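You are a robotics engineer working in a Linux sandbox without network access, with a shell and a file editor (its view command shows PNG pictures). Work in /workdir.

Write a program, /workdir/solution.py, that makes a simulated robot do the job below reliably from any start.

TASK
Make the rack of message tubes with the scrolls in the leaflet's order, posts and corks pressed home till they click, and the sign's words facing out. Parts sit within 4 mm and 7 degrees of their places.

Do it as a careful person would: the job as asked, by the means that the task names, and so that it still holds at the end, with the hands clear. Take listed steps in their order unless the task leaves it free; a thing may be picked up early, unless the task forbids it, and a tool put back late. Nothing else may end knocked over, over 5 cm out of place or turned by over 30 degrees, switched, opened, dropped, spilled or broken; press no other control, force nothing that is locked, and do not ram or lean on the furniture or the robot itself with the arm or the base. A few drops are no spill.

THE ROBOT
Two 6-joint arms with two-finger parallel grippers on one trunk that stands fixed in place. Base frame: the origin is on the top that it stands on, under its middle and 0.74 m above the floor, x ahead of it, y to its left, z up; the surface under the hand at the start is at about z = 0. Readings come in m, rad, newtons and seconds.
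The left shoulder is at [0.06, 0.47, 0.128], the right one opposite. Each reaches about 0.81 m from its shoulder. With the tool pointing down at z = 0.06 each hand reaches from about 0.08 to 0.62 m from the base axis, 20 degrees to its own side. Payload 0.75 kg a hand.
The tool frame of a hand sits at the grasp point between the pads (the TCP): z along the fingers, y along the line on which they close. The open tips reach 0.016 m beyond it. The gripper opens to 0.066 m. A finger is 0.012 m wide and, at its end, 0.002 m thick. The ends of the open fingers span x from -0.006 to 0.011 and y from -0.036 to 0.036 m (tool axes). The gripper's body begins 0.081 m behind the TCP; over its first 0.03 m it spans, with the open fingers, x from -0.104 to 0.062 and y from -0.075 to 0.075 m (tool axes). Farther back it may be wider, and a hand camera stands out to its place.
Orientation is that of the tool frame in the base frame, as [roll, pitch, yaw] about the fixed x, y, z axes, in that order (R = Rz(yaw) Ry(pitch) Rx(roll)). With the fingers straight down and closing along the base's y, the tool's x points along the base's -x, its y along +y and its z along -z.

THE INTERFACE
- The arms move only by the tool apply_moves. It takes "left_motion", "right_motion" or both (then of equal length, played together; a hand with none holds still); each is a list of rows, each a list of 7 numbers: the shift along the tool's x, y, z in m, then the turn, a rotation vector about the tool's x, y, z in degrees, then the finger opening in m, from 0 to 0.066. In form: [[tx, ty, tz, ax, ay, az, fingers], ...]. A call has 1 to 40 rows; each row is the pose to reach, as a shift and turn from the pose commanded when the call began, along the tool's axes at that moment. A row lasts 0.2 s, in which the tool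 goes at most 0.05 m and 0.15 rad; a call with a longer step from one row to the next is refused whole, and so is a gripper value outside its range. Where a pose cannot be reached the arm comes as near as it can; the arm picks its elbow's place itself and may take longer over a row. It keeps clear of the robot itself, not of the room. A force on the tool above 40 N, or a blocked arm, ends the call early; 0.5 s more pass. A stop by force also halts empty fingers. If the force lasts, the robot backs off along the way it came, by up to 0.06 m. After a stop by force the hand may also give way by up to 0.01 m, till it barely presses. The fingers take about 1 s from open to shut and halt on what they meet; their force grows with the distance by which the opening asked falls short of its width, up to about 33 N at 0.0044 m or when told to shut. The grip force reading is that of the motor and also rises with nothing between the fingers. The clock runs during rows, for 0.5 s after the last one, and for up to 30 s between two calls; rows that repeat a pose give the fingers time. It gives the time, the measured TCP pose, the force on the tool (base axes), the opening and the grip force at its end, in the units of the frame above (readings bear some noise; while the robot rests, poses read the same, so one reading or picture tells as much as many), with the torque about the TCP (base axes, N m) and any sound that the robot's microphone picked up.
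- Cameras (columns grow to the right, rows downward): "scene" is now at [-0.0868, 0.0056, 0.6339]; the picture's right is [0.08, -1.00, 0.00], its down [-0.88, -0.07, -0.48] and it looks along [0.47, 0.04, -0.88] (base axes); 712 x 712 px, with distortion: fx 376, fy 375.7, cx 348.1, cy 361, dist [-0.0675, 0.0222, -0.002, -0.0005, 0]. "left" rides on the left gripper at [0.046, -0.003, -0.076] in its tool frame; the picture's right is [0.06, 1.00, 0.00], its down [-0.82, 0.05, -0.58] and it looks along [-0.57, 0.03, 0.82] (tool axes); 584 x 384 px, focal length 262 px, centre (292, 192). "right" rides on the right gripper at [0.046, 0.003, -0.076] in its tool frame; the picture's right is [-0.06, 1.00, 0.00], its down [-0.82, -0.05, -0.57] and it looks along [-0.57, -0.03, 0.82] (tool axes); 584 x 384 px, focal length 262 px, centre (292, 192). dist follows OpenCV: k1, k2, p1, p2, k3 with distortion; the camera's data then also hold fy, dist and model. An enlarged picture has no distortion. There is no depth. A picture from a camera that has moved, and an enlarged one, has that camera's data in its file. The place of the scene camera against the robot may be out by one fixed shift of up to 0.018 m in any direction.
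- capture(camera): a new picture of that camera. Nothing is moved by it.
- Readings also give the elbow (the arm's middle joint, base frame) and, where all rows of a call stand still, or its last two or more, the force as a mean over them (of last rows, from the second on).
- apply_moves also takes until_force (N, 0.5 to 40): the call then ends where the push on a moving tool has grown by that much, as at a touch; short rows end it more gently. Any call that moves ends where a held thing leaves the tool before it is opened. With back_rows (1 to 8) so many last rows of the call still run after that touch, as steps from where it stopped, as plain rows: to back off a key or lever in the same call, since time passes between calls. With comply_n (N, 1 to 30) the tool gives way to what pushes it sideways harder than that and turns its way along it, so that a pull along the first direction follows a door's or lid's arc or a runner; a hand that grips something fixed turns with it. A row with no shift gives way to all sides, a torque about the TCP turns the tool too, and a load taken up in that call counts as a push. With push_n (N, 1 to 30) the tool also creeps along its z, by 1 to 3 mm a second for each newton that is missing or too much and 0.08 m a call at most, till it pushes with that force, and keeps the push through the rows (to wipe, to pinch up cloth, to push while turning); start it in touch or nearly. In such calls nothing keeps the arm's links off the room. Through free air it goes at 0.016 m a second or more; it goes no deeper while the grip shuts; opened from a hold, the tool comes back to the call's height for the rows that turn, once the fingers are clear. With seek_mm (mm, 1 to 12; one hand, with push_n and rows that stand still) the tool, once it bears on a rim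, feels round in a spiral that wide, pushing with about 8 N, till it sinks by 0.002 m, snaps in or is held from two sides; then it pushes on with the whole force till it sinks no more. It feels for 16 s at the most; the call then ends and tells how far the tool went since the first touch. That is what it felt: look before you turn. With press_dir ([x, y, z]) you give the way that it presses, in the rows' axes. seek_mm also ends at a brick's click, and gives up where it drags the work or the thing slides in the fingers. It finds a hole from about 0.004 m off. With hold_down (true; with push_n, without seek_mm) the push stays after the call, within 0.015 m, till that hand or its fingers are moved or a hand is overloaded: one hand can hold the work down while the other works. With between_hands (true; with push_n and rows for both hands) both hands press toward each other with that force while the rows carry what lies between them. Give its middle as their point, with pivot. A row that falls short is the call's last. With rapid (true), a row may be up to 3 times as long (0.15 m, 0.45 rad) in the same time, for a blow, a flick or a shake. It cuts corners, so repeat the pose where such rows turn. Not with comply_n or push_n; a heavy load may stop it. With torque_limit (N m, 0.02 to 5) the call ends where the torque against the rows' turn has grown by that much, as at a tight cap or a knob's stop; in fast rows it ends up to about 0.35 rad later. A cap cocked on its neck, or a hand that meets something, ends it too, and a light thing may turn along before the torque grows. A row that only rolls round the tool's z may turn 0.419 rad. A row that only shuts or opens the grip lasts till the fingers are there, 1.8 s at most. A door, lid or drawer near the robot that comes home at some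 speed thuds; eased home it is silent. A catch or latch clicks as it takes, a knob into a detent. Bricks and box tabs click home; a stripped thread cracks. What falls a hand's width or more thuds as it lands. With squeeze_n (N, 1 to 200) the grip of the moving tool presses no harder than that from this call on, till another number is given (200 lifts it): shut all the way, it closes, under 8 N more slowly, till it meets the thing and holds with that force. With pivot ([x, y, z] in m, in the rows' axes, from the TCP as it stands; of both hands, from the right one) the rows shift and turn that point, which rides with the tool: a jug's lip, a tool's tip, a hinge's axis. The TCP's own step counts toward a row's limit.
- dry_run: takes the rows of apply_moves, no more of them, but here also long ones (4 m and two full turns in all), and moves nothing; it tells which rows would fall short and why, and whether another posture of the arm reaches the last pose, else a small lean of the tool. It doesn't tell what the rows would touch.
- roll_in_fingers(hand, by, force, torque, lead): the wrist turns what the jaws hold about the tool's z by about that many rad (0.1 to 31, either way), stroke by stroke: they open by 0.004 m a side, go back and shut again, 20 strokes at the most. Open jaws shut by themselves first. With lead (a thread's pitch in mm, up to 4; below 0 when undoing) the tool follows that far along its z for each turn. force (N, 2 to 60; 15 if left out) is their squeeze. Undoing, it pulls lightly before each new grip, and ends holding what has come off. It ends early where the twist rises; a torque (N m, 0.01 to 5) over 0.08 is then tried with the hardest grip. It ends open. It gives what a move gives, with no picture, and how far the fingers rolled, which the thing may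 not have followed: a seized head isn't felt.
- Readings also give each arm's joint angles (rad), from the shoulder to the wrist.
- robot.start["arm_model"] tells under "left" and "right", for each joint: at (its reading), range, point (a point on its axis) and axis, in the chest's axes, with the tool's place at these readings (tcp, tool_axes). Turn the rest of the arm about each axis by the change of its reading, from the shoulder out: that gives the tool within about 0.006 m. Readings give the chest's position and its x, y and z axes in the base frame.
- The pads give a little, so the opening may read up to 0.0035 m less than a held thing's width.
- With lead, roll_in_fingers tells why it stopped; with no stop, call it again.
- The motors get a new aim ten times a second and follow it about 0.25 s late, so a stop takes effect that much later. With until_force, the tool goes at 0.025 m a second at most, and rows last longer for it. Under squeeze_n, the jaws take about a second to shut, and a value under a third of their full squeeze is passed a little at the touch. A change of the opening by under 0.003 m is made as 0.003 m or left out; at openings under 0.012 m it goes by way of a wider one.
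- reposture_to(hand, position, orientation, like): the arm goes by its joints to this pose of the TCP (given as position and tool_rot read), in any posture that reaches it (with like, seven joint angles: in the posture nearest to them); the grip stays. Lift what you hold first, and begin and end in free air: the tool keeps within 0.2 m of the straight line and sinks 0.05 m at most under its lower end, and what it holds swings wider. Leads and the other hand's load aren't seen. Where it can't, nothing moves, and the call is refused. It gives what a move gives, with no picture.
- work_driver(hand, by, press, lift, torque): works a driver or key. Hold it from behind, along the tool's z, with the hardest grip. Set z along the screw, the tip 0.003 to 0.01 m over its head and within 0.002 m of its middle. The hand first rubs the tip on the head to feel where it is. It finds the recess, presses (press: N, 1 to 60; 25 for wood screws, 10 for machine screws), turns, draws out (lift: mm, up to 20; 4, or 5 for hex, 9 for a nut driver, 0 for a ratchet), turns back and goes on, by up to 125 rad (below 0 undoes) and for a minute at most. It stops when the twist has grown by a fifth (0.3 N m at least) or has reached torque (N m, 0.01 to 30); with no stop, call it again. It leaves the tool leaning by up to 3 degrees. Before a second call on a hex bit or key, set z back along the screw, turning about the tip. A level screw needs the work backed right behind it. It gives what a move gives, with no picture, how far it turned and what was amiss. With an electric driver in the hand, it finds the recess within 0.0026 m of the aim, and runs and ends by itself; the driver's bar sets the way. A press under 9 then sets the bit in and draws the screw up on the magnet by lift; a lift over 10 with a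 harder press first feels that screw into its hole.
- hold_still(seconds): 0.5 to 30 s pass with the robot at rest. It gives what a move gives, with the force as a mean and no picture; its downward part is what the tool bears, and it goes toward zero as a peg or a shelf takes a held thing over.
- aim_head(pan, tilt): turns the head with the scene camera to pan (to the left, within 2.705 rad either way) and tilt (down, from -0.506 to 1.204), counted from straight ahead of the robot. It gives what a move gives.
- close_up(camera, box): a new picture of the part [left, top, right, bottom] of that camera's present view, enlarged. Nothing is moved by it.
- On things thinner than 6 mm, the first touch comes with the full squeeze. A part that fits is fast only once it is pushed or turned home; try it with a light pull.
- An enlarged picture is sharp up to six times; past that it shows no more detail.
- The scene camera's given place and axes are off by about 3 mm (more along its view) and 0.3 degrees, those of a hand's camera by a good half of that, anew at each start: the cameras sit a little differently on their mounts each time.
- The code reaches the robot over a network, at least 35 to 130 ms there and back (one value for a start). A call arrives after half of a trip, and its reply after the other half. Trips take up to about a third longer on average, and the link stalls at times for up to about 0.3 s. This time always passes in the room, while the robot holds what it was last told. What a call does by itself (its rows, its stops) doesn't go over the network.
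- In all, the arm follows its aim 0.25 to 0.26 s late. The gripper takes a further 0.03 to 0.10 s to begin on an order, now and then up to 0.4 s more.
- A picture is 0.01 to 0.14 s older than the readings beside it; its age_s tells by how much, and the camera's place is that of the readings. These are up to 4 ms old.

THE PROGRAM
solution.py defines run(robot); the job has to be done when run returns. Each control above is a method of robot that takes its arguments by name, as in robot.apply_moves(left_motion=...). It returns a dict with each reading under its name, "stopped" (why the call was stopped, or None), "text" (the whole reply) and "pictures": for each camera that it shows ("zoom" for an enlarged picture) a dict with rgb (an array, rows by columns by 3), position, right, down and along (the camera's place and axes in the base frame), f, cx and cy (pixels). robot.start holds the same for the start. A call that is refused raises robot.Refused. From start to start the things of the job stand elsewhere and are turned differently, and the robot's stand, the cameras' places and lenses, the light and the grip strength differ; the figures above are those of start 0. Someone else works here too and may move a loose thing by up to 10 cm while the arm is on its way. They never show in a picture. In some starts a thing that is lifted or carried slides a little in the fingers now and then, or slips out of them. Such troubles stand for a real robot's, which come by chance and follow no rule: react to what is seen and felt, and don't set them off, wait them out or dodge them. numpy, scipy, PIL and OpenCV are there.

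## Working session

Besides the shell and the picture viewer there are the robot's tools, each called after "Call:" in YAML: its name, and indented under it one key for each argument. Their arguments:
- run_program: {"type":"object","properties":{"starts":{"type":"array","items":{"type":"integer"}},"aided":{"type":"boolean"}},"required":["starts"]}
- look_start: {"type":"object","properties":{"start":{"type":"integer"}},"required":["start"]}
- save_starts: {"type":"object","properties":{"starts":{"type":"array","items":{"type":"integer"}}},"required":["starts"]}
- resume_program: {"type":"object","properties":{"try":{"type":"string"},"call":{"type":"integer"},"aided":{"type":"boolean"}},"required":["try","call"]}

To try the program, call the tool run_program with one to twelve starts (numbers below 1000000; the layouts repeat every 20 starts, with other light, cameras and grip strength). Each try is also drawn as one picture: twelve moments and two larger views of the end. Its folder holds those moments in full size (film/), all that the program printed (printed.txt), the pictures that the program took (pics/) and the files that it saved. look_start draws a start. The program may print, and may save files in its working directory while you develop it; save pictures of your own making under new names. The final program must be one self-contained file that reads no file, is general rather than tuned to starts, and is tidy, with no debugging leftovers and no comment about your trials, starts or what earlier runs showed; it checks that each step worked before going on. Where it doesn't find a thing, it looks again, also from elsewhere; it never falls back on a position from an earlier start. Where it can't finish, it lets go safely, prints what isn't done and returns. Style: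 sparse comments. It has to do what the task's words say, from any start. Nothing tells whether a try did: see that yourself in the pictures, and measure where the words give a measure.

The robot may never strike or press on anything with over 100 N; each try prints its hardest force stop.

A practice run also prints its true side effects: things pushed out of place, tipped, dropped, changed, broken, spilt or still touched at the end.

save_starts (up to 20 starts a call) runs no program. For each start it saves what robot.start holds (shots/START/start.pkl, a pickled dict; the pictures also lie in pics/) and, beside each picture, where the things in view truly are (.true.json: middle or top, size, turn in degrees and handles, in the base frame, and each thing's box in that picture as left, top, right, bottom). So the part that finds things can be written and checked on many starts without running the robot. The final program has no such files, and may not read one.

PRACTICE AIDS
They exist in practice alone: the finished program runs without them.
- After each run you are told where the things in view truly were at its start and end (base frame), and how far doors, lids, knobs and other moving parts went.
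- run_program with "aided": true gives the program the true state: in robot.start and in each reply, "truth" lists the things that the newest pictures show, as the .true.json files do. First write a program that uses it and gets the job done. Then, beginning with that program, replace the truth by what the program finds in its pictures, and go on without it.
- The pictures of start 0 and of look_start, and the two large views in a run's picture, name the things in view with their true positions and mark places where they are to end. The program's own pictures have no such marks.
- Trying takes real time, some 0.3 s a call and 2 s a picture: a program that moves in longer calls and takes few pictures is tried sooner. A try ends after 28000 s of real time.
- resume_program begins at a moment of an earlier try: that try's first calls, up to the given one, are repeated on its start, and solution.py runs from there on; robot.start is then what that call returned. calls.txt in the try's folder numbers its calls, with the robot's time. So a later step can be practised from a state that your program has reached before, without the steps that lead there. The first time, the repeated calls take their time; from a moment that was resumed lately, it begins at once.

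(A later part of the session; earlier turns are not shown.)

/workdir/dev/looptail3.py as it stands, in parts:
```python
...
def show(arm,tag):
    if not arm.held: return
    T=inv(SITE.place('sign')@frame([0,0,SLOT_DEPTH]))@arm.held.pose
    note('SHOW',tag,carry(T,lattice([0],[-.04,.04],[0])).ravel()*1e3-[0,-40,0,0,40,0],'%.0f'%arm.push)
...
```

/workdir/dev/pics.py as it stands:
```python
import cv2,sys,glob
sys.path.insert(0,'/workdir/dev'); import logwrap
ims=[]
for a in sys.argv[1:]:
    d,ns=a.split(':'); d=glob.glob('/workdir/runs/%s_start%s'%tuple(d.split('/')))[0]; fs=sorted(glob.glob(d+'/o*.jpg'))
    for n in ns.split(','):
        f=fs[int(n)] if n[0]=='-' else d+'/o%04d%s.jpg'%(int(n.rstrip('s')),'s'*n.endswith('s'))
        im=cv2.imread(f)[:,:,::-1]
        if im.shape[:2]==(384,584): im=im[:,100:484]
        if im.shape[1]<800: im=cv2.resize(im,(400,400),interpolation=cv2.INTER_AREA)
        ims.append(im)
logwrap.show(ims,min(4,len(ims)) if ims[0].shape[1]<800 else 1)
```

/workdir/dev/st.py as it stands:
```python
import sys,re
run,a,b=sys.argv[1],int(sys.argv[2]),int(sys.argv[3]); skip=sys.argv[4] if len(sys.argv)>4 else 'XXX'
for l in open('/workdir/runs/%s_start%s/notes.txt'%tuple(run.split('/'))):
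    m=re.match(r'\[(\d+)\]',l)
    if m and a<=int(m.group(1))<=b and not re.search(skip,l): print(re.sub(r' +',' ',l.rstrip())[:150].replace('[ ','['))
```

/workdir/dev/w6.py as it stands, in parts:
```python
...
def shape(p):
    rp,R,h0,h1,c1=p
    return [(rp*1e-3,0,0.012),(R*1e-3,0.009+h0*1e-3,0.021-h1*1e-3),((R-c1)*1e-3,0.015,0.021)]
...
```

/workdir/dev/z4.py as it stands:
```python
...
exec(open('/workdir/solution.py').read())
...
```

```bash
cd /workdir && python3 dev/st.py 037/65 455 500 'fit (base|tube)' | head -70; echo; python3 dev/st.py 057/133 660 840 'fit (base|tube|sign|scroll)'; python3 dev/pics.py 037/65:473,473s 057/133:813,813s
```

```text
[455] LETGO scroll [0.2 -0.6 38.8]
[457] grip 24 24.1
[460] fit scroll r8 [0. -0.3 -0.5 -0.4 -3.5 -0. ] 0.746
[460] INSPECT scroll 1 -0.487
[460] STEP 15 cork 0.08
[460] PLAN cork cost 0.962 left from [-12. 244. 19.9] up 1.0 pitch 12 goal cpu 0.5
[465] fit cork r7 [-0.2 0.5 0.8 -0.3 -1.2 -0. ] 0.894
[465] fit cork r7 [4.1 -0.3 0.1 0.4 0.3 0. ] 0.233
[465] ENDS cork up 1.0 0.671 0.761
[467] sink 0 [-0.2 0.4 -1.2 0.8 8.6 1.4] push -7.0 snap
[468] grip 0 24.4
[473] fit cork r4 [-0.1 1. -0.4 -0.7 -1.4 0. ] 0.307
[473] fit cork r12 [0.8 -2.4 5.4 11.8 5.2 -0.1] 0.478
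[473] fit cork r12 [0.3 -0.3 6.6 -108. -40.7 1.1] 0.661
[473] fit cork r12 [0. 0.3 0.4 -7.6 -3.3 0.3] 0.674
[473] fit cork r12 [-1.4 3.6 8.1 81.6 26. 1.7] 0.507
[473] ENDS cork up 0.9 0.761 0.267
[473] ENTER cork left tilt 12
[474] peck [1.2 0.7 2.7 -7.9 -0.7 4.1] push -17.8
[475] peck [0.8 0.2 -1.9 0.6 5.2 6. ] push -25.2
[476] peck [0.1 -0.3 0.9 -5.4 4.2 4.8] push -21.6
[477] sink 1 [-0.6 -0.4 3.9 -8.7 1.3 4. ] push 5.3
[478] peck [0. 0.6 1.7 -6.7 1.8 5.1] push -17.0
[479] sink 1 [-0.9 0.9 4.7 -6.3 0.2 5.4] push 3.5
[480] peck [0.8 0.3 1.4 -3.9 2.8 8.4] push -22.5
[481] sink 1 [0.4 -0.6 3.4 -4.8 2.4 2. ] push 3.2
[481] ENTERED 0
[486] fit cork r4 [-0.1 -0. 0.2 2.6 -0.4 -0. ] 0.612
[486] fit cork r12 [0.1 0.1 0. 19.1 -4.4 -0.1] 0.617
[486] fit cork r12 [0.1 0.1 0. 19.1 -4.4 -0.1] 0.617
[486] fit cork r12 [-0. -0.1 8.6 23.2 -6.5 -0.1] 0.455
[486] ENDS cork up 1.0 0.267 0.263
[486] ENTER cork left tilt 18
[487] peck [0.4 -0.1 -2.9 0.4 7.9 -0.3] push -4.2
[488] peck [0.9 -0.8 -1.6 -5. 2.3 3.5] push -3.1
[489] peck [1. -0.3 0.6 -9.8 1.1 2.8] push 0.7
[490] sink 1 [0.6 0.5 3.1 -9.4 3. 1.9] push 3.6
[491] peck [0.6 -0.2 0.2 -6.4 4.5 7. ] push -0.1
[492] sink 1 [-0. -0.6 3. -12. 1.7 6.5] push 3.3
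[493] peck [1.5 -1.1 0.4 -6.7 2.5 7.2] push -1.7
[495] sink 2 [1.7 -1.3 3.2 -13.3 4.8 5.5] push 4.9
[495] ENTERED 0
[499] fit cork r4 [-0. 0.5 0.6 5.7 0.6 -0. ] 0.617
[499] fit cork r12 [0. 0.1 0.8 27.6 0.6 -0.1] 0.681
[499] fit cork r12 [0. 0. 0.1 4.2 0.3 -0. ] 0.684
[499] fit cork r12 [0.2 -0.2 8.7 -9.7 1.6 0.1] 0.471
[499] ENDS cork up 1.0 0.263 0.313
[499] ENTER cork left tilt 18
[500] peck [0.1 0.5 -2.2 -3.3 6.7 -0.4] push -1.7

[660] bear 7 [0.7 -0.3 -8.2 -0.7 2.7 -0.1] F [9.1, 10.9, 17.5]
[661] LETGO cork [0.7 -0.4 -0.7]
[663] grip 35 34.8
[666] fit cork r8 [-0.2 1.1 1. -15.6 -38.3 -0. ] 0.744
[666] INSPECT cork 1 0.984
[669] fit cork r7 [0. 0.1 0.6 26.6 -7.5 1. ] 0.769
[670] grip 1 0
[671] peck [0. -1.1 -0.9 -4.2 -3.4 -3.7] push 1.1
[672] sink 1 [0.7 -1.4 9.4 -4.2 -3.4 -5.7] push 4.7
[673] bear 8 [-0.8 0.1 -0.4 1.6 6.2 0.3] F [-1.3, 0.5, 9.7]
[674] bear 13 [-1.1 0.2 -0.8 0.5 8.1 0.4] F [8.1, 9.6, 22.9]
[675] bear 16 [-1.8 -0.5 -1.9 -1.2 9.2 0.3] F [-2.7, -4.2, 15.4] snap
[678] grip 35 35
[678] STEP 19 cork -0.08
[678] SETBACK no cork is to be seen
[678] RECOVER
[716] fit cork r4 [1.7 0.5 -0.5 -0.1 0.2 -0. ] 0.368
[716] fit cork r4 [0.7 -1. 0.2 -0.1 -0.1 0. ] 0.253
[716] ENDS cork up 1.0 0.1 0.215
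[716] fit cork r4 [0.1 -0.3 -0.4 -0. -0. 0. ] 0.365
[716] fit cork r4 [-0.4 -3.5 0.3 -0.1 0.2 0. ] 0.234
[716] ENDS cork up 1.0 0.1 0.231
[716] fit cork r4 [0.1 -0.3 -0.4 -0. -0. 0. ] 0.364
[716] fit cork r4 [-0.4 -3.5 0.3 -0.1 0.2 -0. ] 0.235
[716] ENDS cork up 1.0 0.1 0.229
[716] fit cork r4 [1.2 0.9 -0.4 0. -0.2 0. ] 0.363
[716] fit cork r4 [0.3 -0. -0.2 -0.1 -0.2 0. ] 0.199
[716] ENDS cork up 1.0 0.1 0.264
[716] SURVEY c[-56 -22 19]:0.83
[716] PLAN cork cost 1.45 right from [-56.3 -21.8 19.3] up 1.0 pitch 12 goal cpu 0.2
[720] fit cork r7 [-5.3 0.9 -0.1 0. -0.1 0. ] 0.318
[720] fit cork r7 [-0.7 -1.5 0. -0.1 0.3 -0. ] 0.224
[720] ENDS cork up 1.0 0.231 0.194
[720] SETBACK the cork is not where it was
[720] RECOVER
[758] fit cork r4 [0.4 -0.1 -0.3 -0.1 0.1 -0. ] 0.387
[758] fit cork r4 [-0.1 -3. -0. -0.1 -0.1 0. ] 0.238
[758] ENDS cork up 1.0 0.1 0.249
[758] fit cork r4 [-0.6 -4.1 -0. 0.1 -0. -3. ] 0.21
[758] fit cork r4 [-2.9 0.1 -0. 0.3 -0.2 -207.2] 0.192
[758] ENDS cork up 0.0 0 0.018
[758] fit cork r4 [-0.3 0.2 -0.3 -0.1 0. 0. ] 0.383
[758] fit cork r4 [-0.7 -2.4 -0. -0. -0. -0. ] 0.229
[758] ENDS cork up 1.0 0.1 0.254
[758] fit cork r4 [-0.1 -0.2 -0.6 -0. 0.1 -0. ] 0.389
[758] fit cork r4 [-2.7 0.7 0.2 -0. -0. -0. ] 0.209
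[758] ENDS cork up 1.0 0.1 0.28
[758] SURVEY c[-57 -21 20]:0.86
[758] PLAN cork cost 1.39 right from [-56.6 -20.6 19.7] up 1.0 pitch 12 goal cpu 0.2
[762] fit cork r7 [-0.5 -1.8 0.1 -0.2 -0. 0. ] 0.402
[762] fit cork r7 [4. -0.3 0.1 -0.1 0.1 -0. ] 0.222
[762] ENDS cork up 1.0 0.254 0.279
[762] SETBACK the cork is not where it was
[762] RECOVER
[798] fit cork r4 [-0.1 0.1 0.1 -0. -0. -6. ] 0.373
[798] fit cork r4 [-3. 0.7 0.1 0.1 0.1 74.6] 0.276
[798] ENDS cork up 0.0 0 0.0978
[798] fit cork r4 [0.2 -0.1 -0.5 -0.1 -0.2 -0. ] 0.407
[798] fit cork r4 [-0.9 -0.3 0.1 -0.1 -0. -0. ] 0.239
[798] ENDS cork up 1.0 0.1 0.268
[798] fit cork r4 [0.2 -0.1 0.1 -0.1 0.1 31.9] 0.33
[798] fit cork r4 [-1.9 -2.5 -0.1 -0.1 0. -40.7] 0.21
[798] ENDS cork up 0.0 0 0.12
[798] fit cork r4 [0.4 -0.1 -0.6 -0.1 -0.2 0. ] 0.404
[798] fit cork r4 [-0.8 -0.3 0.1 -0. -0.1 0. ] 0.24
[798] ENDS cork up 1.0 0.1 0.265
[798] SURVEY c[-56 -22 19]:0.85
[798] PLAN cork cost 1.5 right from [-55.7 -22.3 19. ] up 1.0 pitch 0 goal cpu 0.2
[803] fit cork r7 [0.2 1. 0.1 0.2 0.1 0. ] 0.494
[803] fit cork r7 [4.8 2.7 -0.1 -0.3 0.1 -0. ] 0.188
[803] ENDS cork up 1.0 0.268 0.406
[806] sink 1 [-0.2 -0.6 -1.2 -1.5 -1.3 0.6] push -0.0 snap
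[807] grip 0 25.8
[813] fit cork r4 [0.1 1.2 -0.4 0.5 0.2 -0. ] 0.403
[813] fit cork r12 [-0.1 1.5 0.2 -141.6 24.5 0.7] 0.327
[813] fit cork r12 [-0.4 1.4 0.9 35.7 -5.3 -0.5] 0.477
[813] fit cork r12 [-0.5 -0.3 -1.1 -120.4 19.9 0.5] 0.368
[813] fit cork r12 [-0.5 2.3 3.3 109.2 -18.6 -0.3] 0.607
[813] fit cork r12 [-0. 0.1 0.1 16. -3.7 0.7] 0.62
[813] fit cork r12 [1. 5.4 7.5 62.1 -12.5 1.4] 0.516
[813] ENDS cork up 0.8 0.406 0.205
[813] ENTER cork right tilt 0
[814] peck [-0. 0.1 -0.9 2.1 4.2 -2.9] push -1.1
[815] peck [0.5 -0.3 -0.4 2.2 -0.5 -3.7] push 0.1
[816] peck [1.7 -0.3 3.3 7.1 -3.9 -9.4] push 3.4
[816] sink 0 [1.5 -0.2 6.3 7.1 -3.9 -6.7] push 3.4
[817] peck [1.2 0.6 2. -1. -2. -3. ] push 0.5
[821] sink 4 [-0.5 1.4 0.5 2.8 6.7 -1. ] push 3.3
[821] ENTERED 1
[822] bear 4 [0.5 0.2 -6.1 -3.8 -5.3 10. ] F [1.2, -0.3, 9.5]
[823] bear 7 [0.8 -2.8 -6.9 -26.4 -22.8 23.3] F [6.9, 4.6, 14.1]
[824] LETGO cork [0.1 1. 1.2]
[826] grip 35 34.8
[829] fit cork r8 [1. 0.1 0.9 -5.7 -12.8 0. ] 0.724
[829] INSPECT cork 1 0.936
[832] fit cork r7 [-0.2 -0.1 0.8 -17.1 -8.7 -0.1] 0.662
[833] grip 1 0
[834] peck [1.1 -0.1 0.8 2.9 -0.5 -4.7] push -0.2
[835] sink 1 [1.2 -0.3 9.8 2.9 -0.5 -4.8] push 4.1
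[836] bear 8 [0.1 0. -0.3 0. 0. -0. ] F [1.4, 0.8, 14.1]
[837] bear 13 [0.2 0.4 -1.7 0.9 0.5 -0.1] F [10.5, 12.0, 23.6] snap
[840] grip 35 35
[840] STEP 20 sign 0
[840] PLAN sign cost 1.97 right from [-95.1 -240. 24.7] up 1.0 pitch 0 goal cpu 0.0
```

View /workdir/v/a.png

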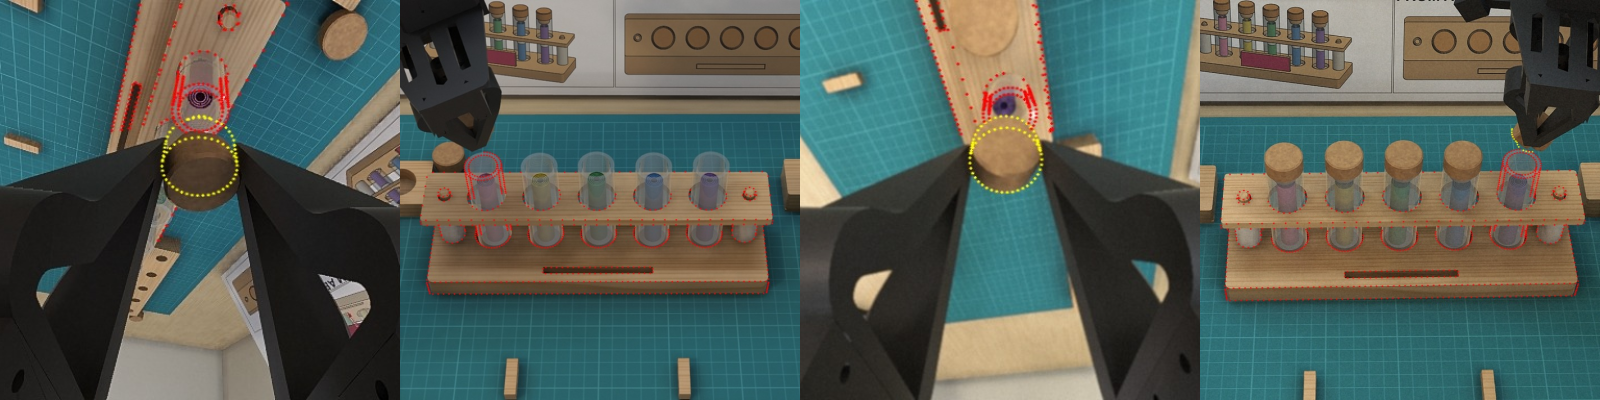

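```bash
cd /workdir && cat src/b_things.py src/d_find.py
```

```text
# ---------------------------------------------------------------- the things of the job

MAT_HALF, MAT_TOP = np.array([0.16, 0.40]), 0.010
GRID_PITCH, TABLE_END = 0.010, 0.605
ROW_X, POCKETS, STUDS = 0.008, np.arange(2, -3, -1) * 0.040, (0.110, -0.110)
SLOT_X = -0.026
BASE_HEIGHT, POCKET_DEPTH, SLOT_DEPTH = 0.016, 0.006, 0.006
POST_BODY, SOCKET_RADIUS = 0.040, 0.0042

# A solid is (radius or box half sizes, bottom, top); a hole is (x, y, radius) in the top face.
SOLIDS = {
    'post': [(0.009, 0, POST_BODY), (0.004, POST_BODY, 0.050)],
    'tube': [(0.01275, 0, 0.085)],
    'cork': [(0.008, 0, 0.009), (0.0125, 0.009, 0.0205)],
    'scroll': [(0.0065, 0, 0.066)],
    'plate': [((0.022, 0.125), 0, 0.006)],
    'sign': [((0.0025, 0.040), 0, 0.030)],
    'base': [((0.036, 0.125), 0, BASE_HEIGHT)],
    'tube block': [((0.022, 0.125), 0, 0.016)],
    'scroll block': [((0.018, 0.115), 0, 0.022)],
    'leaflet': [((0.001, 0.2125), 0, 0.302)],
    'plate stand': [((0.015, 0.004), 0, 0.008)],
    'sign stand': [((0.012, 0.026), 0, 0.010)],
}
HOLES = {
    'plate': [(0, y, 0.0134) for y in POCKETS] + [(0, y, 0.005) for y in STUDS],
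    'base': [(ROW_X, y, 0.0134) for y in POCKETS],
    'tube block': [(0, k * 0.050, 0.0135) for k in range(-2, 3)],
    'scroll block': [(0, k * 0.047, 0.0075) for k in range(-2, 3)],
}
TUBE_WALLS = [(0.01275, 0.002, 0.085), (0.010, 0.004, 0.085)]
ROUND = ('post', 'tube', 'cork', 'scroll')
UNLIKE_ENDS = ROUND[:3]
# The turns that leave a thing's outline nearly as it was.
FLIPS = {kind: frame([0, 0, z], turn(0, np.pi))
         for kind, z in (('post', POST_BODY), ('tube', 0.085), ('cork', 0.0205), ('scroll', 0.066))}


class Thing:
    """A thing with its origin at its bottom; it moves along with its bearer, a hand or another thing."""
    surety, doubtful = 0.03, False

    def __init__(self, kind, pose, hue=None):
        self.kind, self.hue = kind, hue
        self.bearer, self.seat, self.riders = None, pose, []
        self.solids = SOLIDS[kind]
        self.length = self.solids[-1][2]
        self.radius = max(np.ravel(s[0])[0] for s in self.solids)

    @property
    def pose(self):
        return self.bearer.pose @ self.seat if self.bearer else self.seat

    @pose.setter
    def pose(self, T):
        self.seat = inv(self.bearer.pose) @ T if self.bearer else T

    def rest_on(self, bearer, pose):
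        self.bearer = bearer
        self.pose = pose

    def at(self, x=0.0, y=0.0, z=0.0):
        return self.pose[:3] @ [x, y, z, 1]

    @property
    def middle(self):
        return self.at(z=self.length / 2)

    @property
    def standing(self):
        return self.pose[2, 2] > 0.9

    def hides(self, eye, points, grow=-0.0003):
        """Which of the points the thing hides from the eye."""
        back = inv(self.pose)
        P = carry(back, points)
        d = carry(back, eye[None]) - P
        d = np.where(abs(d) < 1e-9, 1e-9, d)
        hidden = np.zeros(len(P), bool)
        for size, bottom, top in self.solids:
            spans = [((bottom - grow - P[:, 2]) / d[:, 2], (top + grow - P[:, 2]) / d[:, 2])]
            if self.kind in ROUND:
                a = (d[:, :2] ** 2).sum(1)
                b = (d[:, :2] * P[:, :2]).sum(1) / a
                s = np.sqrt(np.maximum(b * b - ((P[:, :2] ** 2).sum(1) - (size + grow) ** 2) / a, 0))
                spans.append((-b - s, -b + s))
            else:
                spans += [((-h - grow - P[:, k]) / d[:, k], (h + grow - P[:, k]) / d[:, k])
                          for k, h in enumerate(size)]
            spans = np.sort(spans, 1)
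            hidden |= np.maximum(spans[:, 0].max(0), 0) < np.minimum(spans[:, 1].min(0), 1)
        return hidden

    def contour(self, eye, step=0.002):
        """The edges that show from the eye, in the thing's own frame."""
        e = carry(inv(self.pose), eye[None])[0]
        edges = [circle(*hole, self.length, step) for hole in HOLES.get(self.kind, [])]
        for size, bottom, top in TUBE_WALLS if self.kind == 'tube' else self.solids:
            if self.kind in ROUND:
                spread = np.arccos(min(1, size / (norm(e[:2]) + 1e-9)))
                sides = [size * np.array([np.cos(a), np.sin(a)])
                         for a in np.arctan2(e[1], e[0]) + np.array([-spread, spread])]
                edges += [circle(0, 0, size, z, step) for z in (bottom, top)]
            else:
                sides = lattice([-1, 1], [-1, 1]) * size
                edges += [rectangle(0, 0, *size, z, 2 * step) for z in (bottom, top)]
            edges += [segment((*p, bottom), (*p, top), step) for p in sides]
        if self.kind == 'post':
            edges.append(circle(0, 0, SOCKET_RADIUS, 0, step / 2))
        if self.kind == 'base':
            edges.append(rectangle(SLOT_X, 0, 0.00275, 0.0405, self.length, 2 * step))
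        edges = np.vstack(edges + [placed(t.seat, t.contour(eye, 2 * step)) for t in self.riders])
        if self.kind == 'tube':
            return edges
        return edges[~self.hides(eye, carry(self.pose, edges[:, :3]), -0.0001)]

    def corners(self):
        """Points whose hull is the thing, in its own frame."""
        rims = [circle(0, 0, size, z, 0.006) if self.kind in ROUND else rectangle(0, 0, *size, z, 0.008)
                for size, *ends in self.solids for z in ends]
        return np.vstack(rims)[:, :3]

    def footprints(self):
        """Rows of x, y, yaw, half length, half width, corner radius, top."""
        if self.kind in ROUND and abs(self.pose[2, 2]) > 0.9:
            return [(*self.at(z=(bottom + top) / 2)[:2], 0, 0, 0, r, max(self.at(z=bottom)[2], self.at(z=top)[2]))
                    for r, bottom, top in self.solids]
        if self.kind == 'leaflet':
            yaw, half = np.arctan2(-self.pose[0, 1], self.pose[1, 1]), self.solids[0][0][1]
            return [(*(self.at(z=z)[:2] + [0.1, 0]), yaw, 0.1, half, 0, self.at(z=z + 0.03)[2])
                    for z in np.arange(0, self.length, 0.03)]
        P = carry(self.pose, self.corners())
        (x, y), (w, h), angle = cv2.minAreaRect(P[:, :2].astype('f4') * 1000)
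        return [(x / 1000, y / 1000, angle * DEG, w / 2000, h / 2000, 0, P[:, 2].max())]


def lowest(thing, pose=None):
    return carry(thing.pose if pose is None else pose, thing.corners())[:, 2].min()


def hidden_by(things, eye, points, grow=-0.0003):
    hidden = np.zeros(len(points), bool)
    for thing in things:
        hidden |= thing.hides(eye, points, grow)
    return hidden


def distances(footprints, points):
    """Distance of each point from the nearest of the upright columns."""
    nearest = np.full(points.shape[:-1], 1.0)
    lo, hi = points.reshape(-1, 3).min(0), points.reshape(-1, 3).max(0)
    for x, y, yaw, half_x, half_y, r, top in footprints:
        reach = np.hypot(half_x, half_y) + r + 0.04
        if top + 0.04 < lo[2] or (lo[:2] - reach > (x, y)).any() or (hi[:2] + reach < (x, y)).any():
            continue
        dx, dy = points[..., 0] - x, points[..., 1] - y
        c, s = np.cos(yaw), np.sin(yaw)
        u, v = abs(c * dx + s * dy) - half_x, abs(c * dy - s * dx) - half_y
        side = np.hypot(np.maximum(u, 0), np.maximum(v, 0)) + np.minimum(np.maximum(u, v), 0) - r
        above = points[..., 2] - top
        d = np.hypot(np.maximum(side, 0), np.maximum(above, 0)) + np.minimum(np.maximum(side, above), 0)
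        nearest = np.minimum(nearest, d)
    return nearest


def floor_at(xy):
    return np.where((abs(xy[..., :2]) < MAT_HALF).all(-1), MAT_TOP, 0.0)


# ---------------------------------------------------------------- finding things

WHITE = ('tube', 'post')
PLATE_STAND, HOLE_FLOOR, LEAFLET_LEAN = 0.008, 0.003, 0.535
LEAST_SCORE, TRUSTED_SCORE, SURE_SCORE = 0.5, 0.92, 1.05
# Glass shows weaker edges and colour than the other parts.
GLASS_SHARE = 0.78


def ramp(value, low, high):
    return np.clip((value - low) / (high - low), 0, 1)


def tones(view):
    """The picture's colours with the camera's cast taken out: the mat is near (-0.7, 0.3), the table (0.3, 0)."""
    if view.tones is None:
        c, g = (cv2.GaussianBlur(a, (0, 0), 1.2) for a in (view.warmth, view.green))
        lit = (view.free > 0.5) & (view.grey > np.log(45)) & (view.image.max(2) < 248)
        mat = lit & (view.teal > 0.9)
        cold, teal = (np.median(a[mat]) if mat.sum() > 500 else usual for a, usual in ((c, -0.75), (g, 0.3)))
        wood = lit & (c > cold + 0.85)
        warm = np.median(c[wood]) if wood.sum() > 3000 else cold + 1.12
        view.tones = np.dstack([(c - warm) / (warm - cold) + 0.3, g - teal + 0.3]).astype('f4')
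    return view.tones


def likeness(view, kind, hue=None):
    """How much each pixel has the colour of such a thing, from 0 to 1."""
    c, g = np.moveaxis(tones(view), 2, 0)
    glare = 0.14 * ramp(view.image[..., 0], 225, 252) + 0.04 * ramp(view.image[..., 1], 235, 252)
    if kind == 'tube':
        like = ramp(c, -0.58, -0.48) * ramp(c + glare, 0.25, 0.17) * ramp(g, 0.3, 0.22) * ramp(view.grey, 3.9, 4.3)
    elif kind == 'post':
        like = ramp(c, -0.3, -0.2) * ramp(c + glare, 0.23, 0.16) * ramp(view.grey, 4.2, 4.7)
    elif kind == 'cork':
        like = ramp(c, 0.33, 0.43) * ramp(g, 0.16, 0.08) * ramp(g, -0.25, -0.15)
    elif kind == 'sign':
        like = ramp(g, -0.15, -0.3) * ramp(c, -0.1, 0.05)
    elif kind == 'scroll':
        like = ramp(np.hypot(c - hue[0], g - hue[1]), 0.3, 0.15)
    else:
        like = ramp(c, 0.0, 0.2) * ramp(g, -0.3, -0.15)
    return (like * view.free).astype('f4')


def resting(kind):
    """The ways in which a thing can rest, as turns and the height of its middle over the floor."""
    thing = Thing(kind, np.eye(4))
    half = thing.length / 2
    if kind in ROUND:
        ways = [(np.eye(3), half)] + [(turn(0, np.pi), half)] * (kind == 'cork')
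        return ways + [(turn(2, a * DEG) @ turn(1, np.pi / 2), thing.radius) for a in range(0, 360, 15)]
    yaws = [turn(2, a * DEG) for a in range(-90, 90, 6)]
    return [(R, half + stand) for R in yaws for stand in ((PLATE_STAND, 0) if kind == 'plate' else (0,))]


def probes(view, thing, R, middles):
    """Pixels on and just beside a thing for each place of its middle."""
    if thing.kind not in ROUND:
        (hx, hy), h = thing.solids[0][0], thing.length / 2
        on = lattice([-0.8 * hx, 0.8 * hx], np.linspace(-0.92, 0.92, 7) * hy, [h] if hx > 0.01 else [0, 0.7 * h])
        off = np.vstack([lattice([hx + 0.005], np.linspace(-0.9, 0.9, 5) * hy, [h + 0.003]),
                         lattice([-hx - 0.005], np.linspace(-0.9, 0.9, 5) * hy, [-h - 0.005]),
                         lattice([-0.5 * hx, 0.5 * hx], [-hy - 0.009, hy + 0.009], [0])])
        return (view.project(middles[:, None] + P @ R.T) for P in (on, off))
    rays = unit(middles - view.eye)[:, None]
    axis = R[:, 2]
    side = unit(np.cross(rays, axis + 1e-4))
    ahead = np.cross(side, rays)
    low, high = {'post': (-0.025, 0.015), 'cork': (-0.002, 0.0105)}.get(thing.kind, np.array([-0.5, 0.5]) * thing.length)
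    spine = middles[:, None] + np.linspace(low, high, 6 if thing.kind != 'cork' else 2)[:, None] * axis
    cap = thing.radius * abs(rays @ axis)[..., None] * ahead
    ends = np.concatenate([spine[:, :1] - 0.6 * cap, spine[:, -1:] + 0.6 * cap], 1)
    on = [spine + k * thing.radius * side for k in (-0.65, 0, 0.65)] + [ends]
    off = [spine + k * (thing.radius + 0.004) * side for k in (-1, 1)]
    beyond = middles[:, None] + np.array([[-0.5], [0.5]]) * thing.length * axis + np.array([[-1], [1]]) * (cap + 0.004 * ahead)
    off += [beyond + k * thing.radius * side for k in (-0.4, 0.4)]
    return (view.project(np.concatenate(P, 1)) for P in (on, off))


def colour_score(views, thing, R, middles):
    """How much more of the thing's colour lies within its outline than around it."""
    total, weight = 0, 1e-6
    for view in views:
        like, clear = view.likeness
        on, off = probes(view, thing, R, middles)
        seen = view.sample(clear, on).mean(1)
        inside = view.sample(like, on).mean(1) / (seen + 1e-6)
        around = view.sample(like, off).mean(1) / np.maximum(view.sample(clear, off).mean(1), 0.5)
        w = seen ** 2 * (1 if view is views[0] else np.clip(0.2 / norm(middles - view.eye, axis=1), 0, 0.8) ** 2)
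        total, weight = total + w * (inside - 0.7 * around), weight + w
    return total / np.maximum(weight, 0.3)


def map_likeness(view, kind, hue, known):
    """Keeps the likeness with the view, leaving out the known things that are of such a colour."""
    clear = view.free.copy()
    for thing in known:
        if thing.kind in ('leaflet', kind) or (thing.kind in WHITE) == (kind in WHITE):
            view.blot(clear, carry(thing.pose, thing.corners()))
    view.likeness = likeness(view, kind, hue) * clear, clear


def guesses(views, kind, hue, area, count):
    """Groups of rival poses of rest, within the area (two corners), whose outline holds the thing's colour."""
    thing, view = Thing(kind, np.eye(4), hue), views[0]
    like = view.likeness[0]
    xy = lattice(*(np.arange(lo, hi, 0.003 if kind in ROUND else 0.004) for lo, hi in zip(*area)))
    outside = (abs(xy) - MAT_HALF).max(1)
    size = int(2.2 * min(thing.radius, 0.007) * view.f / norm(np.r_[xy.mean(0), 0] - view.eye)) + 1
    near = cv2.blur(like, (size, size))
    found = []
    for R, height in resting(kind):
        middles = np.c_[xy, floor_at(xy) + height]
        upright = abs(R[2, 2]) > 0.5
        if kind in ROUND and upright:
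            middles = middles[(outside < 0) | (outside > 0.6 * thing.radius)]
        spot = [0, 0, 0.012 - height] if kind == 'tube' and upright else R @ [0.8 * thing.radius * (kind == 'plate'), 0, 0]
        middles = middles[view.sample(near, view.project(middles + spot)) > 0.3]
        if len(middles):
            middles = middles[np.argsort(-colour_score(views[:1], thing, R, middles))[:count * (60 if upright else 12)]]
            found += [(score, R, m) for score, m in zip(colour_score(views, thing, R, middles), middles) if score > 0.2]
    if not found:
        return
    _, turns, middles = (np.array(a) for a in zip(*sorted(found, key=lambda f: -f[0])))
    axes = turns[:, :, 2 if kind in ROUND else 1]
    sight = unit(middles - view.eye)
    left = np.ones(len(middles), bool)
    while left.any():
        lead = left.argmax()
        apart = np.cross(middles - middles[lead], sight[lead])
        lengthwise = unit(np.cross(axes[lead], sight[lead]))
        sideways = norm(apart - np.outer(apart @ lengthwise, lengthwise), axis=1)
        group = left & (sideways < 0.014) & (norm(apart, axis=1) < max(0.018, 0.45 * thing.length))
        left &= ~group
        poses = []
        while group.any() and len(poses) < {'cork': 7, 'tube': 4, 'post': 3, 'scroll': 3}.get(kind, 1):
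            i = group.argmax()
            group &= (abs(axes @ axes[i]) < 0.85) | (norm((middles - middles[i]) * [1, 1, 4], axis=1) > 0.025)
            poses.append(frame(middles[i], turns[i]) @ frame([0, 0, -thing.length / 2]))
        flip = {'base': frame(R=turn(2, np.pi)), 'post': FLIPS['post'], 'cork': FLIPS['cork']}.get(kind)
        poses += [pose @ flip for pose in poses if flip is not None]
        yield [Thing(kind, pose, hue) for pose in poses]


def in_block(kind, hue, known):
    """Such things as they would stand in the holes of their block."""
    return [Thing(kind, block.pose @ frame([x, y, HOLE_FLOOR]), hue)
            for block in known if block.kind == kind + ' block' for x, y, _ in HOLES[block.kind]]


def visible_edges(view, thing, others):
    edges = thing.contour(view.eye)
    world = placed(thing.pose, edges)
    keep = view.sees(world[:, :3]) & (world[:, 2] > floor_at(world) - 0.002)
    near = [t for t in others if t is not thing and (t.kind, thing.kind) != ('tube', 'scroll')
            and norm(np.cross(t.middle - view.eye, unit(thing.middle - view.eye))) < 0.2]
    return edges[keep & ~hidden_by(near, view.eye, world[:, :3])], len(edges)


def search_edges(thing, views, others, prior, reach):
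    """The nudge that lays most of the thing's edges on steps in colour (cross-entropy search)."""
    tables = []
    for view in views:
        edges = placed(thing.pose, visible_edges(view, thing, others)[0])
        score, s, uv, n = view.profiles(edges, reach * view.f / norm(thing.middle - view.eye))
        slope = ((view.project(edges[:, None, :3] + 1e-4 * np.eye(3)) - uv[:, None]) * n[:, None]).sum(2) / 1e-4
        J = np.c_[slope, np.cross(edges[:, :3] - thing.middle, slope)] / (s[1] - s[0])
        tables.append((view, (score / (score + 0.12)).astype('f4'), J))
    random = np.random.default_rng(0)
    mean = np.zeros(6)
    spread = inv(prior + weights([0.6 * reach] * 3, [0.6 * reach / norm(thing.corners().std(0))] * 3))
    for _ in range(5):
        X = random.multivariate_normal(mean, spread, 500)
        X[0] = mean
        gain = -0.5 * ((X @ prior) * X).sum(1)
        for view, score, J in tables:
            if len(J):
                where = np.dstack(np.broadcast_arrays(X @ J.T + score.shape[1] // 2, np.arange(len(J))))
                gain += 0.7 * view.sample(score, where).sum(1)
        best = X[np.argsort(-gain)[:12]]
        mean, spread = best[0], np.cov(best.T) + 0.05 * spread
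    return mean


def fit(thing, views, others, prior, reach):
    """Moves the thing by up to the reach, till its edges lie on those in the pictures."""
    centre = frame([0, 0, thing.length / 2])
    start = thing.pose @ centre
    if thing.kind in ROUND:
        prior = prior + 1e6 * np.outer(*[np.r_[0, 0, 0, thing.pose[:3, 2]]] * 2)
    x = search_edges(thing, views, others, prior, reach)
    thing.pose = nudged(start, x) @ inv(centre)

    def misfit(x):
        pose = nudged(start, x)
        return np.concatenate([((v.project(carry(pose, P)) - q) * n).sum(1) for v, P, q, n in found])

    for reach in (0.0012, 0.0007):
        found = []
        for view in views:
            edges, _ = visible_edges(view, thing, others)
            pixels = max(1.5, reach * view.f / norm(thing.middle - view.eye))
            strength, q, n = view.find_edges(placed(thing.pose, edges), pixels)
            ok = strength > 0.04
            found.append((view, edges[ok, :3] - centre[:3, 3], q[ok], n[ok] / pixels * ramp(strength[ok, None], -0.1, 0.2)))
        x, _ = solve(misfit, prior * 3, 0.45, x, 3)
        thing.pose = nudged(start, x) @ inv(centre)


def support(thing, views, others):
    """The share of the thing's edges that the pictures bear out."""
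    total = count = 0
    for view in views:
        edges, whole = visible_edges(view, thing, others)
        edges = placed(thing.pose, edges)
        near = max(0.8, 0.0004 * view.f / norm(thing.middle - view.eye))
        strength, q, n = view.find_edges(edges, 2.5 * near)
        miss = ((view.project(edges[:, :3]) - q) * n).sum(1)
        total += (ramp(strength, 0.03, 0.15) * np.exp(-0.5 * (miss / near) ** 2)).sum()
        count += len(edges) + 0.1 * (whole - len(edges))
    return total / max(count, 1)


def enough(thing, level):
    return level * (GLASS_SHARE if thing.kind == 'tube' else 1)


def refit(thing, views, others, prior, reach):
    fit(thing, views, others, prior, reach)
    return support(thing, views, others)


def refit_ends(thing, views, others, prior, reach):
    """Like refit, but turns a part end for end once all its pictures so far speak for that."""
    if thing.kind not in UNLIKE_ENDS or thing.kind == 'post' and thing.standing and not thing.bearer:
        return refit(thing, views, others, prior, reach)
    rival = Thing(thing.kind, thing.pose @ FLIPS[thing.kind])
    own, other = (refit(t, views, [t for t in others if t is not thing], prior, reach) for t in (thing, rival))
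    thing.surety = min(thing.surety, 0.1) + own - other
    if thing.surety < 0:
        thing.pose, thing.surety = rival.pose, -thing.surety
    return max(own, other)


def prior_about(thing, pivot, shifts, turns):
    """How freely the thing may shift along, and turn about, the axes of the pivot frame."""
    A = np.kron(np.eye(2), pivot[:3, :3].T)
    A[:3, 3:] = pivot[:3, :3].T @ np.cross(np.eye(3), pivot[:3, 3] - thing.middle).T
    return A.T @ weights(shifts, turns) @ A


def rest_prior(thing):
    """How freely a thing that rests on the table or the mat may differ from a guess."""
    off_mat = (abs(carry(thing.pose, thing.corners())[:, :2]) - MAT_HALF).max(1)
    lying = thing.kind in ROUND and abs(thing.pose[2, 2]) < 0.9
    if lying and off_mat.min() < 0.012 and off_mat.max() > -0.012:
        return weights([0.01, 0.01, 0.005], [0.2] * 3)
    rise = 0.004 if thing.kind == 'plate' else 0.0007
    return weights([0.01, 0.01, rise], [0.005, 0.005, 0.3])


def witnesses(thing, views):
    """The first view, and the two others that show the thing best."""
    corners = carry(thing.pose, thing.corners())
    worth = [view.sees(corners).mean() ** 3 / norm(thing.middle - view.eye) for view in views[1:]]
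    return views[:1] + [views[1 + i] for i in np.argsort(worth)[::-1][:2] if worth[i] > 1]


def appraise(thing, views, known):
    """Fits a guess and tells how well it is borne out in edges and colour."""
    views = witnesses(thing, views)
    reach = 0.008 if thing.kind in ROUND else 0.014
    fit(thing, views[:1], known, rest_prior(thing), reach)
    if len(views) > 1:
        fit(thing, views, known, rest_prior(thing), 0.005)
    thing.colour = colour_score(views, thing, thing.pose[:3, :3], thing.middle[None])[0]
    thing.edge = support(thing, views, known)
    steep = abs(thing.pose[2, 2])
    unlikely = 0.2 * (steep > 0.9 and abs(lowest(thing) - floor_at(thing.middle)) > 0.006) + 0.06 * (0.1 < steep < 0.9)
    unlikely += 0.04 * (thing.kind == 'cork' and not thing.standing)
    return thing.edge + 0.5 * thing.colour - unlikely * (thing.kind in ROUND)


def overlap(view, a, b):
    """The share of the smaller outline that two things have in common."""
    hulls = [cv2.convexHull(view.project(carry(t.pose, t.corners())).astype('f4')) for t in (a, b)]
    return cv2.intersectConvexConvex(*hulls)[0] / min(cv2.contourArea(h) for h in hulls)


def clash(view, a, b):
    sunk = distances(b.footprints(), carry(a.pose, a.corners())).min() < -0.003
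    if b.kind not in ROUND and a.kind in ROUND:
        return sunk and not a.standing or a.kind == 'cork' and overlap(view, a, b) > 0.8
    return sunk or overlap(view, a, b) > (0.75 if a.kind == b.kind else 0.9)


def find(views, kind, count, area, known, hue=None):
    """The best borne out things of a kind beside the known ones, so many at the most."""
    for view in views:
        map_likeness(view, kind, hue, known)
    housed = [t for t in in_block(kind, hue, known) if (area[0] < t.at()[:2]).all() and (t.at()[:2] < area[1]).all()
              and colour_score(views, t, t.pose[:3, :3], t.middle[None])[0] > 0.15]
    found, spare = [], 2 + bool(housed)
    for group in itertools.chain([housed], guesses(views, kind, hue, area, count)):
        group = [t for t in group if not any(overlap(views[0], t, other) > 0.8 for other in found)]
        for thing in group:
            thing.score = appraise(thing, views, known)
        good = [t for t in group if t.score > LEAST_SCORE and not any(clash(views[0], t, other) for other in known)]
        ranked, found = sorted(found + good, key=lambda t: -t.score), []
        for thing in ranked:
            if not any(clash(views[0], thing, other) for other in found):
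                found.append(thing)
        spare -= bool(group) and (len(found) >= count or not good)
        if spare < 0 or len(found) >= count and found[count - 1].score > SURE_SCORE:
            break
    return found[:count]


def find_leaflet(view):
    """The leaflet leans back behind the mat, and is the only thing there that is full of print."""
    (_, half), _, height = SOLIDS['leaflet'][0]
    ys, zs = np.arange(-0.7, 0.7, 0.002), np.arange(0.4 * height, height, 0.002)
    sheet = carry(frame([MAT_HALF[0] + 0.03, 0, 0], turn(1, LEAFLET_LEAN)), lattice([0], ys, zs))
    grey = view.sample(view.grey, view.project(sheet)).reshape(len(ys), len(zs))
    ink = ramp(cv2.morphologyEx(grey, cv2.MORPH_BLACKHAT, np.ones((7, 7))), 0.1, 0.3).mean(1)
    y = ys[np.convolve(ramp(ink, 0.02, 0.08), np.hanning(int(half / 0.001) + 20) ** 0.2, 'same').argmax()]
    tries = [Thing('leaflet', frame([MAT_HALF[0] + dx, y + dy, 0], turn(1, LEAFLET_LEAN)))
             for dx, dy in lattice([0.025, 0.05], [-0.03, -0.01, 0.01])]
    scores = [refit(t, [view], [], weights([0.02, 0.02, 0.002], [0.003, 0.02, 0.03]), 0.02) for t in tries]
    return [tries[np.argmax(scores)]] if max(scores) > 0.3 else []
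```

```bash
cd /workdir && python3 - <<'E'
import cv2,sys
sys.path.insert(0,'dev'); import logwrap
d='runs/057_start133/'
ims=[]
for f,box in (('o0506s.jpg',None),('o0506.jpg',(400,40,500,140)),('o0720.jpg',(240,60,340,160)),('o0803.jpg',(240,60,340,160))):
    im=cv2.imread(d+f)[:,:,::-1]; print(im.shape)
    if box is None:
        s=im.shape[0]/400; box=[int(s*x) for x in (195,280,265,350)]
    ims.append(cv2.resize(im[box[1]:box[3],box[0]:box[2]],(400,400),interpolation=cv2.INTER_CUBIC))
logwrap.show(ims,4)
E
```

```text
(712, 712, 3)
(384, 584, 3)
(384, 584, 3)
(384, 584, 3)
```

View /workdir/v/a.png

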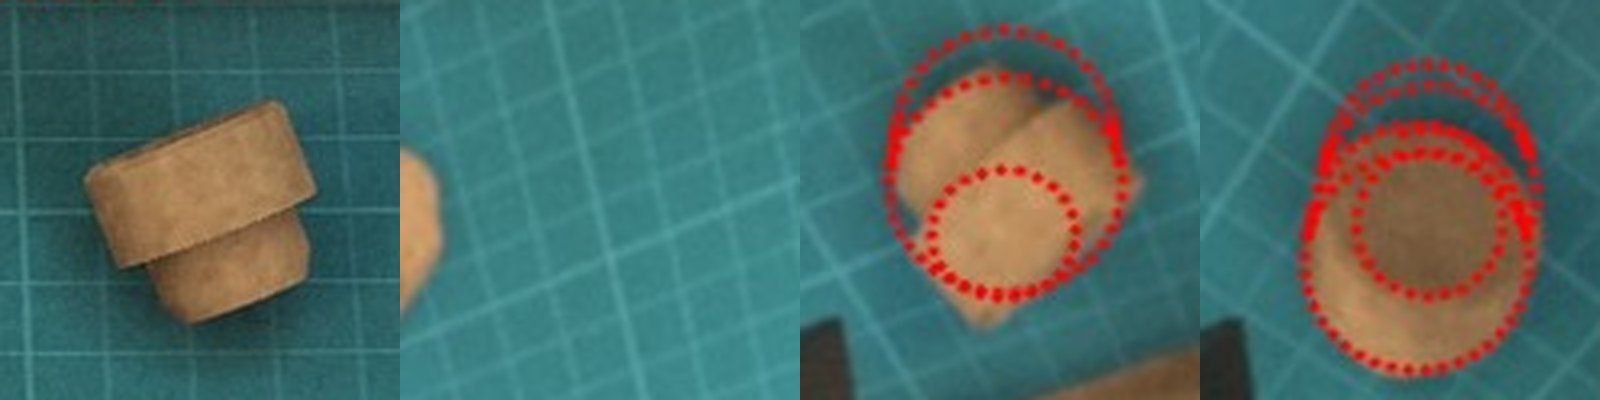

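```bash
cd /workdir && cat dev/logwrap.py; cat dev/z4.py dev/z3.py | head -60; cat dev/ed.py; ls runs/057_start133/*.pkl
```

```text
import pickle,glob,cv2,numpy as np
class Rec:
    def __init__(s,robot):
        s.r=robot; s.start=robot.start; s.Refused=robot.Refused; s.log=[('start',{},s.strip(robot.start))]; s.truth=robot.start.get('truth')
    def strip(s,r):
        return {a:(b if a!='pictures' else {c:{x:y for x,y in p.items() if x!='rgb'} for c,p in b.items()}) for a,b in r.items() if a!='truth' or r['pictures']}
    def __getattr__(s,n):
        def f(**k):
            r=getattr(s.r,n)(**k); s.log.append((n,k,s.strip(r))); s.truth=r.get('truth'); return r
        return f
    def save(s): pickle.dump(s.log,open('log.pkl','wb'))
class Done(Exception): pass
class Replay:
    class Refused(Exception): pass
    def __init__(s,d,stop=None):
        s.d=d; s.log=pickle.load(open(d+'/log.pkl','rb')); s.i=0; s.stop=stop; s.num=dict(zip([i for i,l in enumerate(s.log) if l[2]['pictures']],sorted({int(f.split('/')[-1].split('_')[0]) for f in glob.glob(d+'/pics/*.png')}))); s.start=s.get(0); s.truth=s.start.get('truth')
    def get(s,i):
        r=dict(s.log[i][2]); r['pictures']={c:dict(p,rgb=cv2.imread('%s/pics/%03d_%s.png'%(s.d,s.num[i],c))[:,:,::-1].copy()) for c,p in r['pictures'].items()}
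        return r
    def __getattr__(s,n):
        def f(**k):
            s.i+=1
            if s.i>=len(s.log) or s.i==s.stop or s.log[s.i][0]!=n: raise Done((s.i,n))
            r=s.get(s.i); s.truth=r.get('truth',s.truth); return r
        return f
    def save(s): pass
def draw(v,P,col=(255,0,0),img=None,k=1):
    img=cv2.resize(v.rgb,None,fx=k,fy=k,interpolation=cv2.INTER_CUBIC) if img is None else img
    for u in (v.project(P[:,:3])+.5)*k-.5:
        if abs(u).max()<5000: cv2.circle(img,tuple((u*8).astype(int)),6,col,-1,cv2.LINE_AA,3)
    return img
def show(ims,cols,name='/workdir/v/a.png'):
    h=max(i.shape[0] for i in ims);w=max(i.shape[1] for i in ims)
    W=np.zeros((h*((len(ims)+cols-1)//cols),w*cols,3),'u1')
    for k,i in enumerate(ims): W[k//cols*h:k//cols*h+i.shape[0],k%cols*w:k%cols*w+i.shape[1]]=i
    cv2.imwrite(name,W[:,:,::-1])
import io
def dumps(obj,G):
    class P(pickle.Pickler):
        def persistent_id(s,o):
            if isinstance(o,type) and G.get(o.__name__) is o and o.__name__ in ('Site','Thing','Arm','View','Space','Link'): return o.__name__
        def reducer_override(s,o):
            if type(o).__name__ in ('Site','Thing','Arm','View','Space','Link'): return _new,(type(o),),o.__dict__
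            return NotImplemented
    f=io.BytesIO(); P(f).dump(obj); return f.getvalue()
def _new(c): return c.__new__(c)
def loads(b,G):
    class U(pickle.Unpickler):
        def persistent_load(s,n): return G[n]
    return U(io.BytesIO(b)).load()
import sys,resource,tracemalloc,time; sys.path.insert(0,'/workdir/dev')
exec(open('/workdir/solution.py').read())
print('import',rss())
ROBOT=logwrap.Replay('/workdir/runs/027_start59'); QUIET[:]=[1]
tracemalloc.start()
s=Site(ROBOT)
def stage(n,f):
    tracemalloc.reset_peak(); t=time.process_time(); f(); print(n,[x>>20 for x in tracemalloc.get_traced_memory()],rss(),resource.getrusage(0).ru_maxrss//1024,'%.1f s'%(time.process_time()-t))
stage('orient',s.orient); stage('survey',s.survey); print(s.scene.rgb.shape,{k:(v.nbytes>>20,v.dtype) for k,v in s.scene.__dict__.items() if hasattr(v,'nbytes') and v.nbytes>1e6})
stage('plan',lambda:plan(s,s.loose('tube'),approach(s,'tube',0.),2))
stage('plan',lambda:plan(s,s.loose('post'),approach(s,'post',0.11),2))
import sys; sys.path.insert(0,'/workdir/dev')
exec(open('/workdir/solution.py').read())
import glob,re
ims=[]
for run in sys.argv[1:]:
    run,k,n=run.split(':')
    d='/workdir/runs/%s_start%s'%tuple(run.split('/')); ROBOT=logwrap.Replay(d)
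    n=int(re.search(r'\[(\d+)\] ENTER '+n,open(d+'/notes.txt').read()).group(1)) if not n.isdigit() else int(n)
    s=SITE=logwrap.loads(open(glob.glob(d+'/state%02d_*'%int(k))[0],'rb').read(),G)
    r=ROBOT.get(n); v=View(r['pictures']['zoom'],s.eye)
    q=[e[2] for e in ROBOT.log[:n+1] if 'left_position' in e[2]][-1]
    for a in s.arms: a.read(q); a.mask(v,True)
    ims.append(cv2.resize((v.rgb*(0.55+0.45*v.free[...,None])).astype('u1'),(400,400)))
logwrap.show(ims,4)
import os; os.chdir('/workdir')
def sub(p,a,b):
    p=p if '/' in p else [os.path.join('src',f) for f in os.listdir('src') if f.startswith(p+'_')][0]
    s=open(p).read(); assert s.count(a)==1,(p,a,s.count(a))
    open(p,'w').write(s.replace(a,b))
def swap(p,name,new):
    """replace a whole top-level def or method"""
    import re
    p=p if '/' in p else [os.path.join('src',f) for f in os.listdir('src') if f.startswith(p+'_')][0]
    s=open(p).read(); m=list(re.finditer(r'^( *)def %s\('%name,s,re.M)); assert len(m)==1,(name,len(m)); m=m[0]
    e=re.compile(r'\n\n+(?= {0,%d}[^ \n])|\n*\Z'%len(m.group(1))).search(s,m.start())
    open(p,'w').write(s[:m.start()]+new.strip('\n')+s[e.start():] if new else s[:m.start()]+s[e.end():])
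runs/057_start133/log.pkl
runs/057_start133/state00_9.pkl
runs/057_start133/state01_40.pkl
runs/057_start133/state02_83.pkl
runs/057_start133/state03_126.pkl
runs/057_start133/state04_126.pkl
runs/057_start133/state05_147.pkl
runs/057_start133/state06_175.pkl
runs/057_start133/state07_201.pkl
runs/057_start133/state08_230.pkl
runs/057_start133/state09_260.pkl
runs/057_start133/state10_288.pkl
runs/057_start133/state11_311.pkl
runs/057_start133/state12_332.pkl
runs/057_start133/state13_354.pkl
runs/057_start133/state14_376.pkl
runs/057_start133/state15_400.pkl
runs/057_start133/state16_442.pkl
runs/057_start133/state17_481.pkl
runs/057_start133/state18_620.pkl
runs/057_start133/state19_678.pkl
runs/057_start133/state20_840.pkl
```

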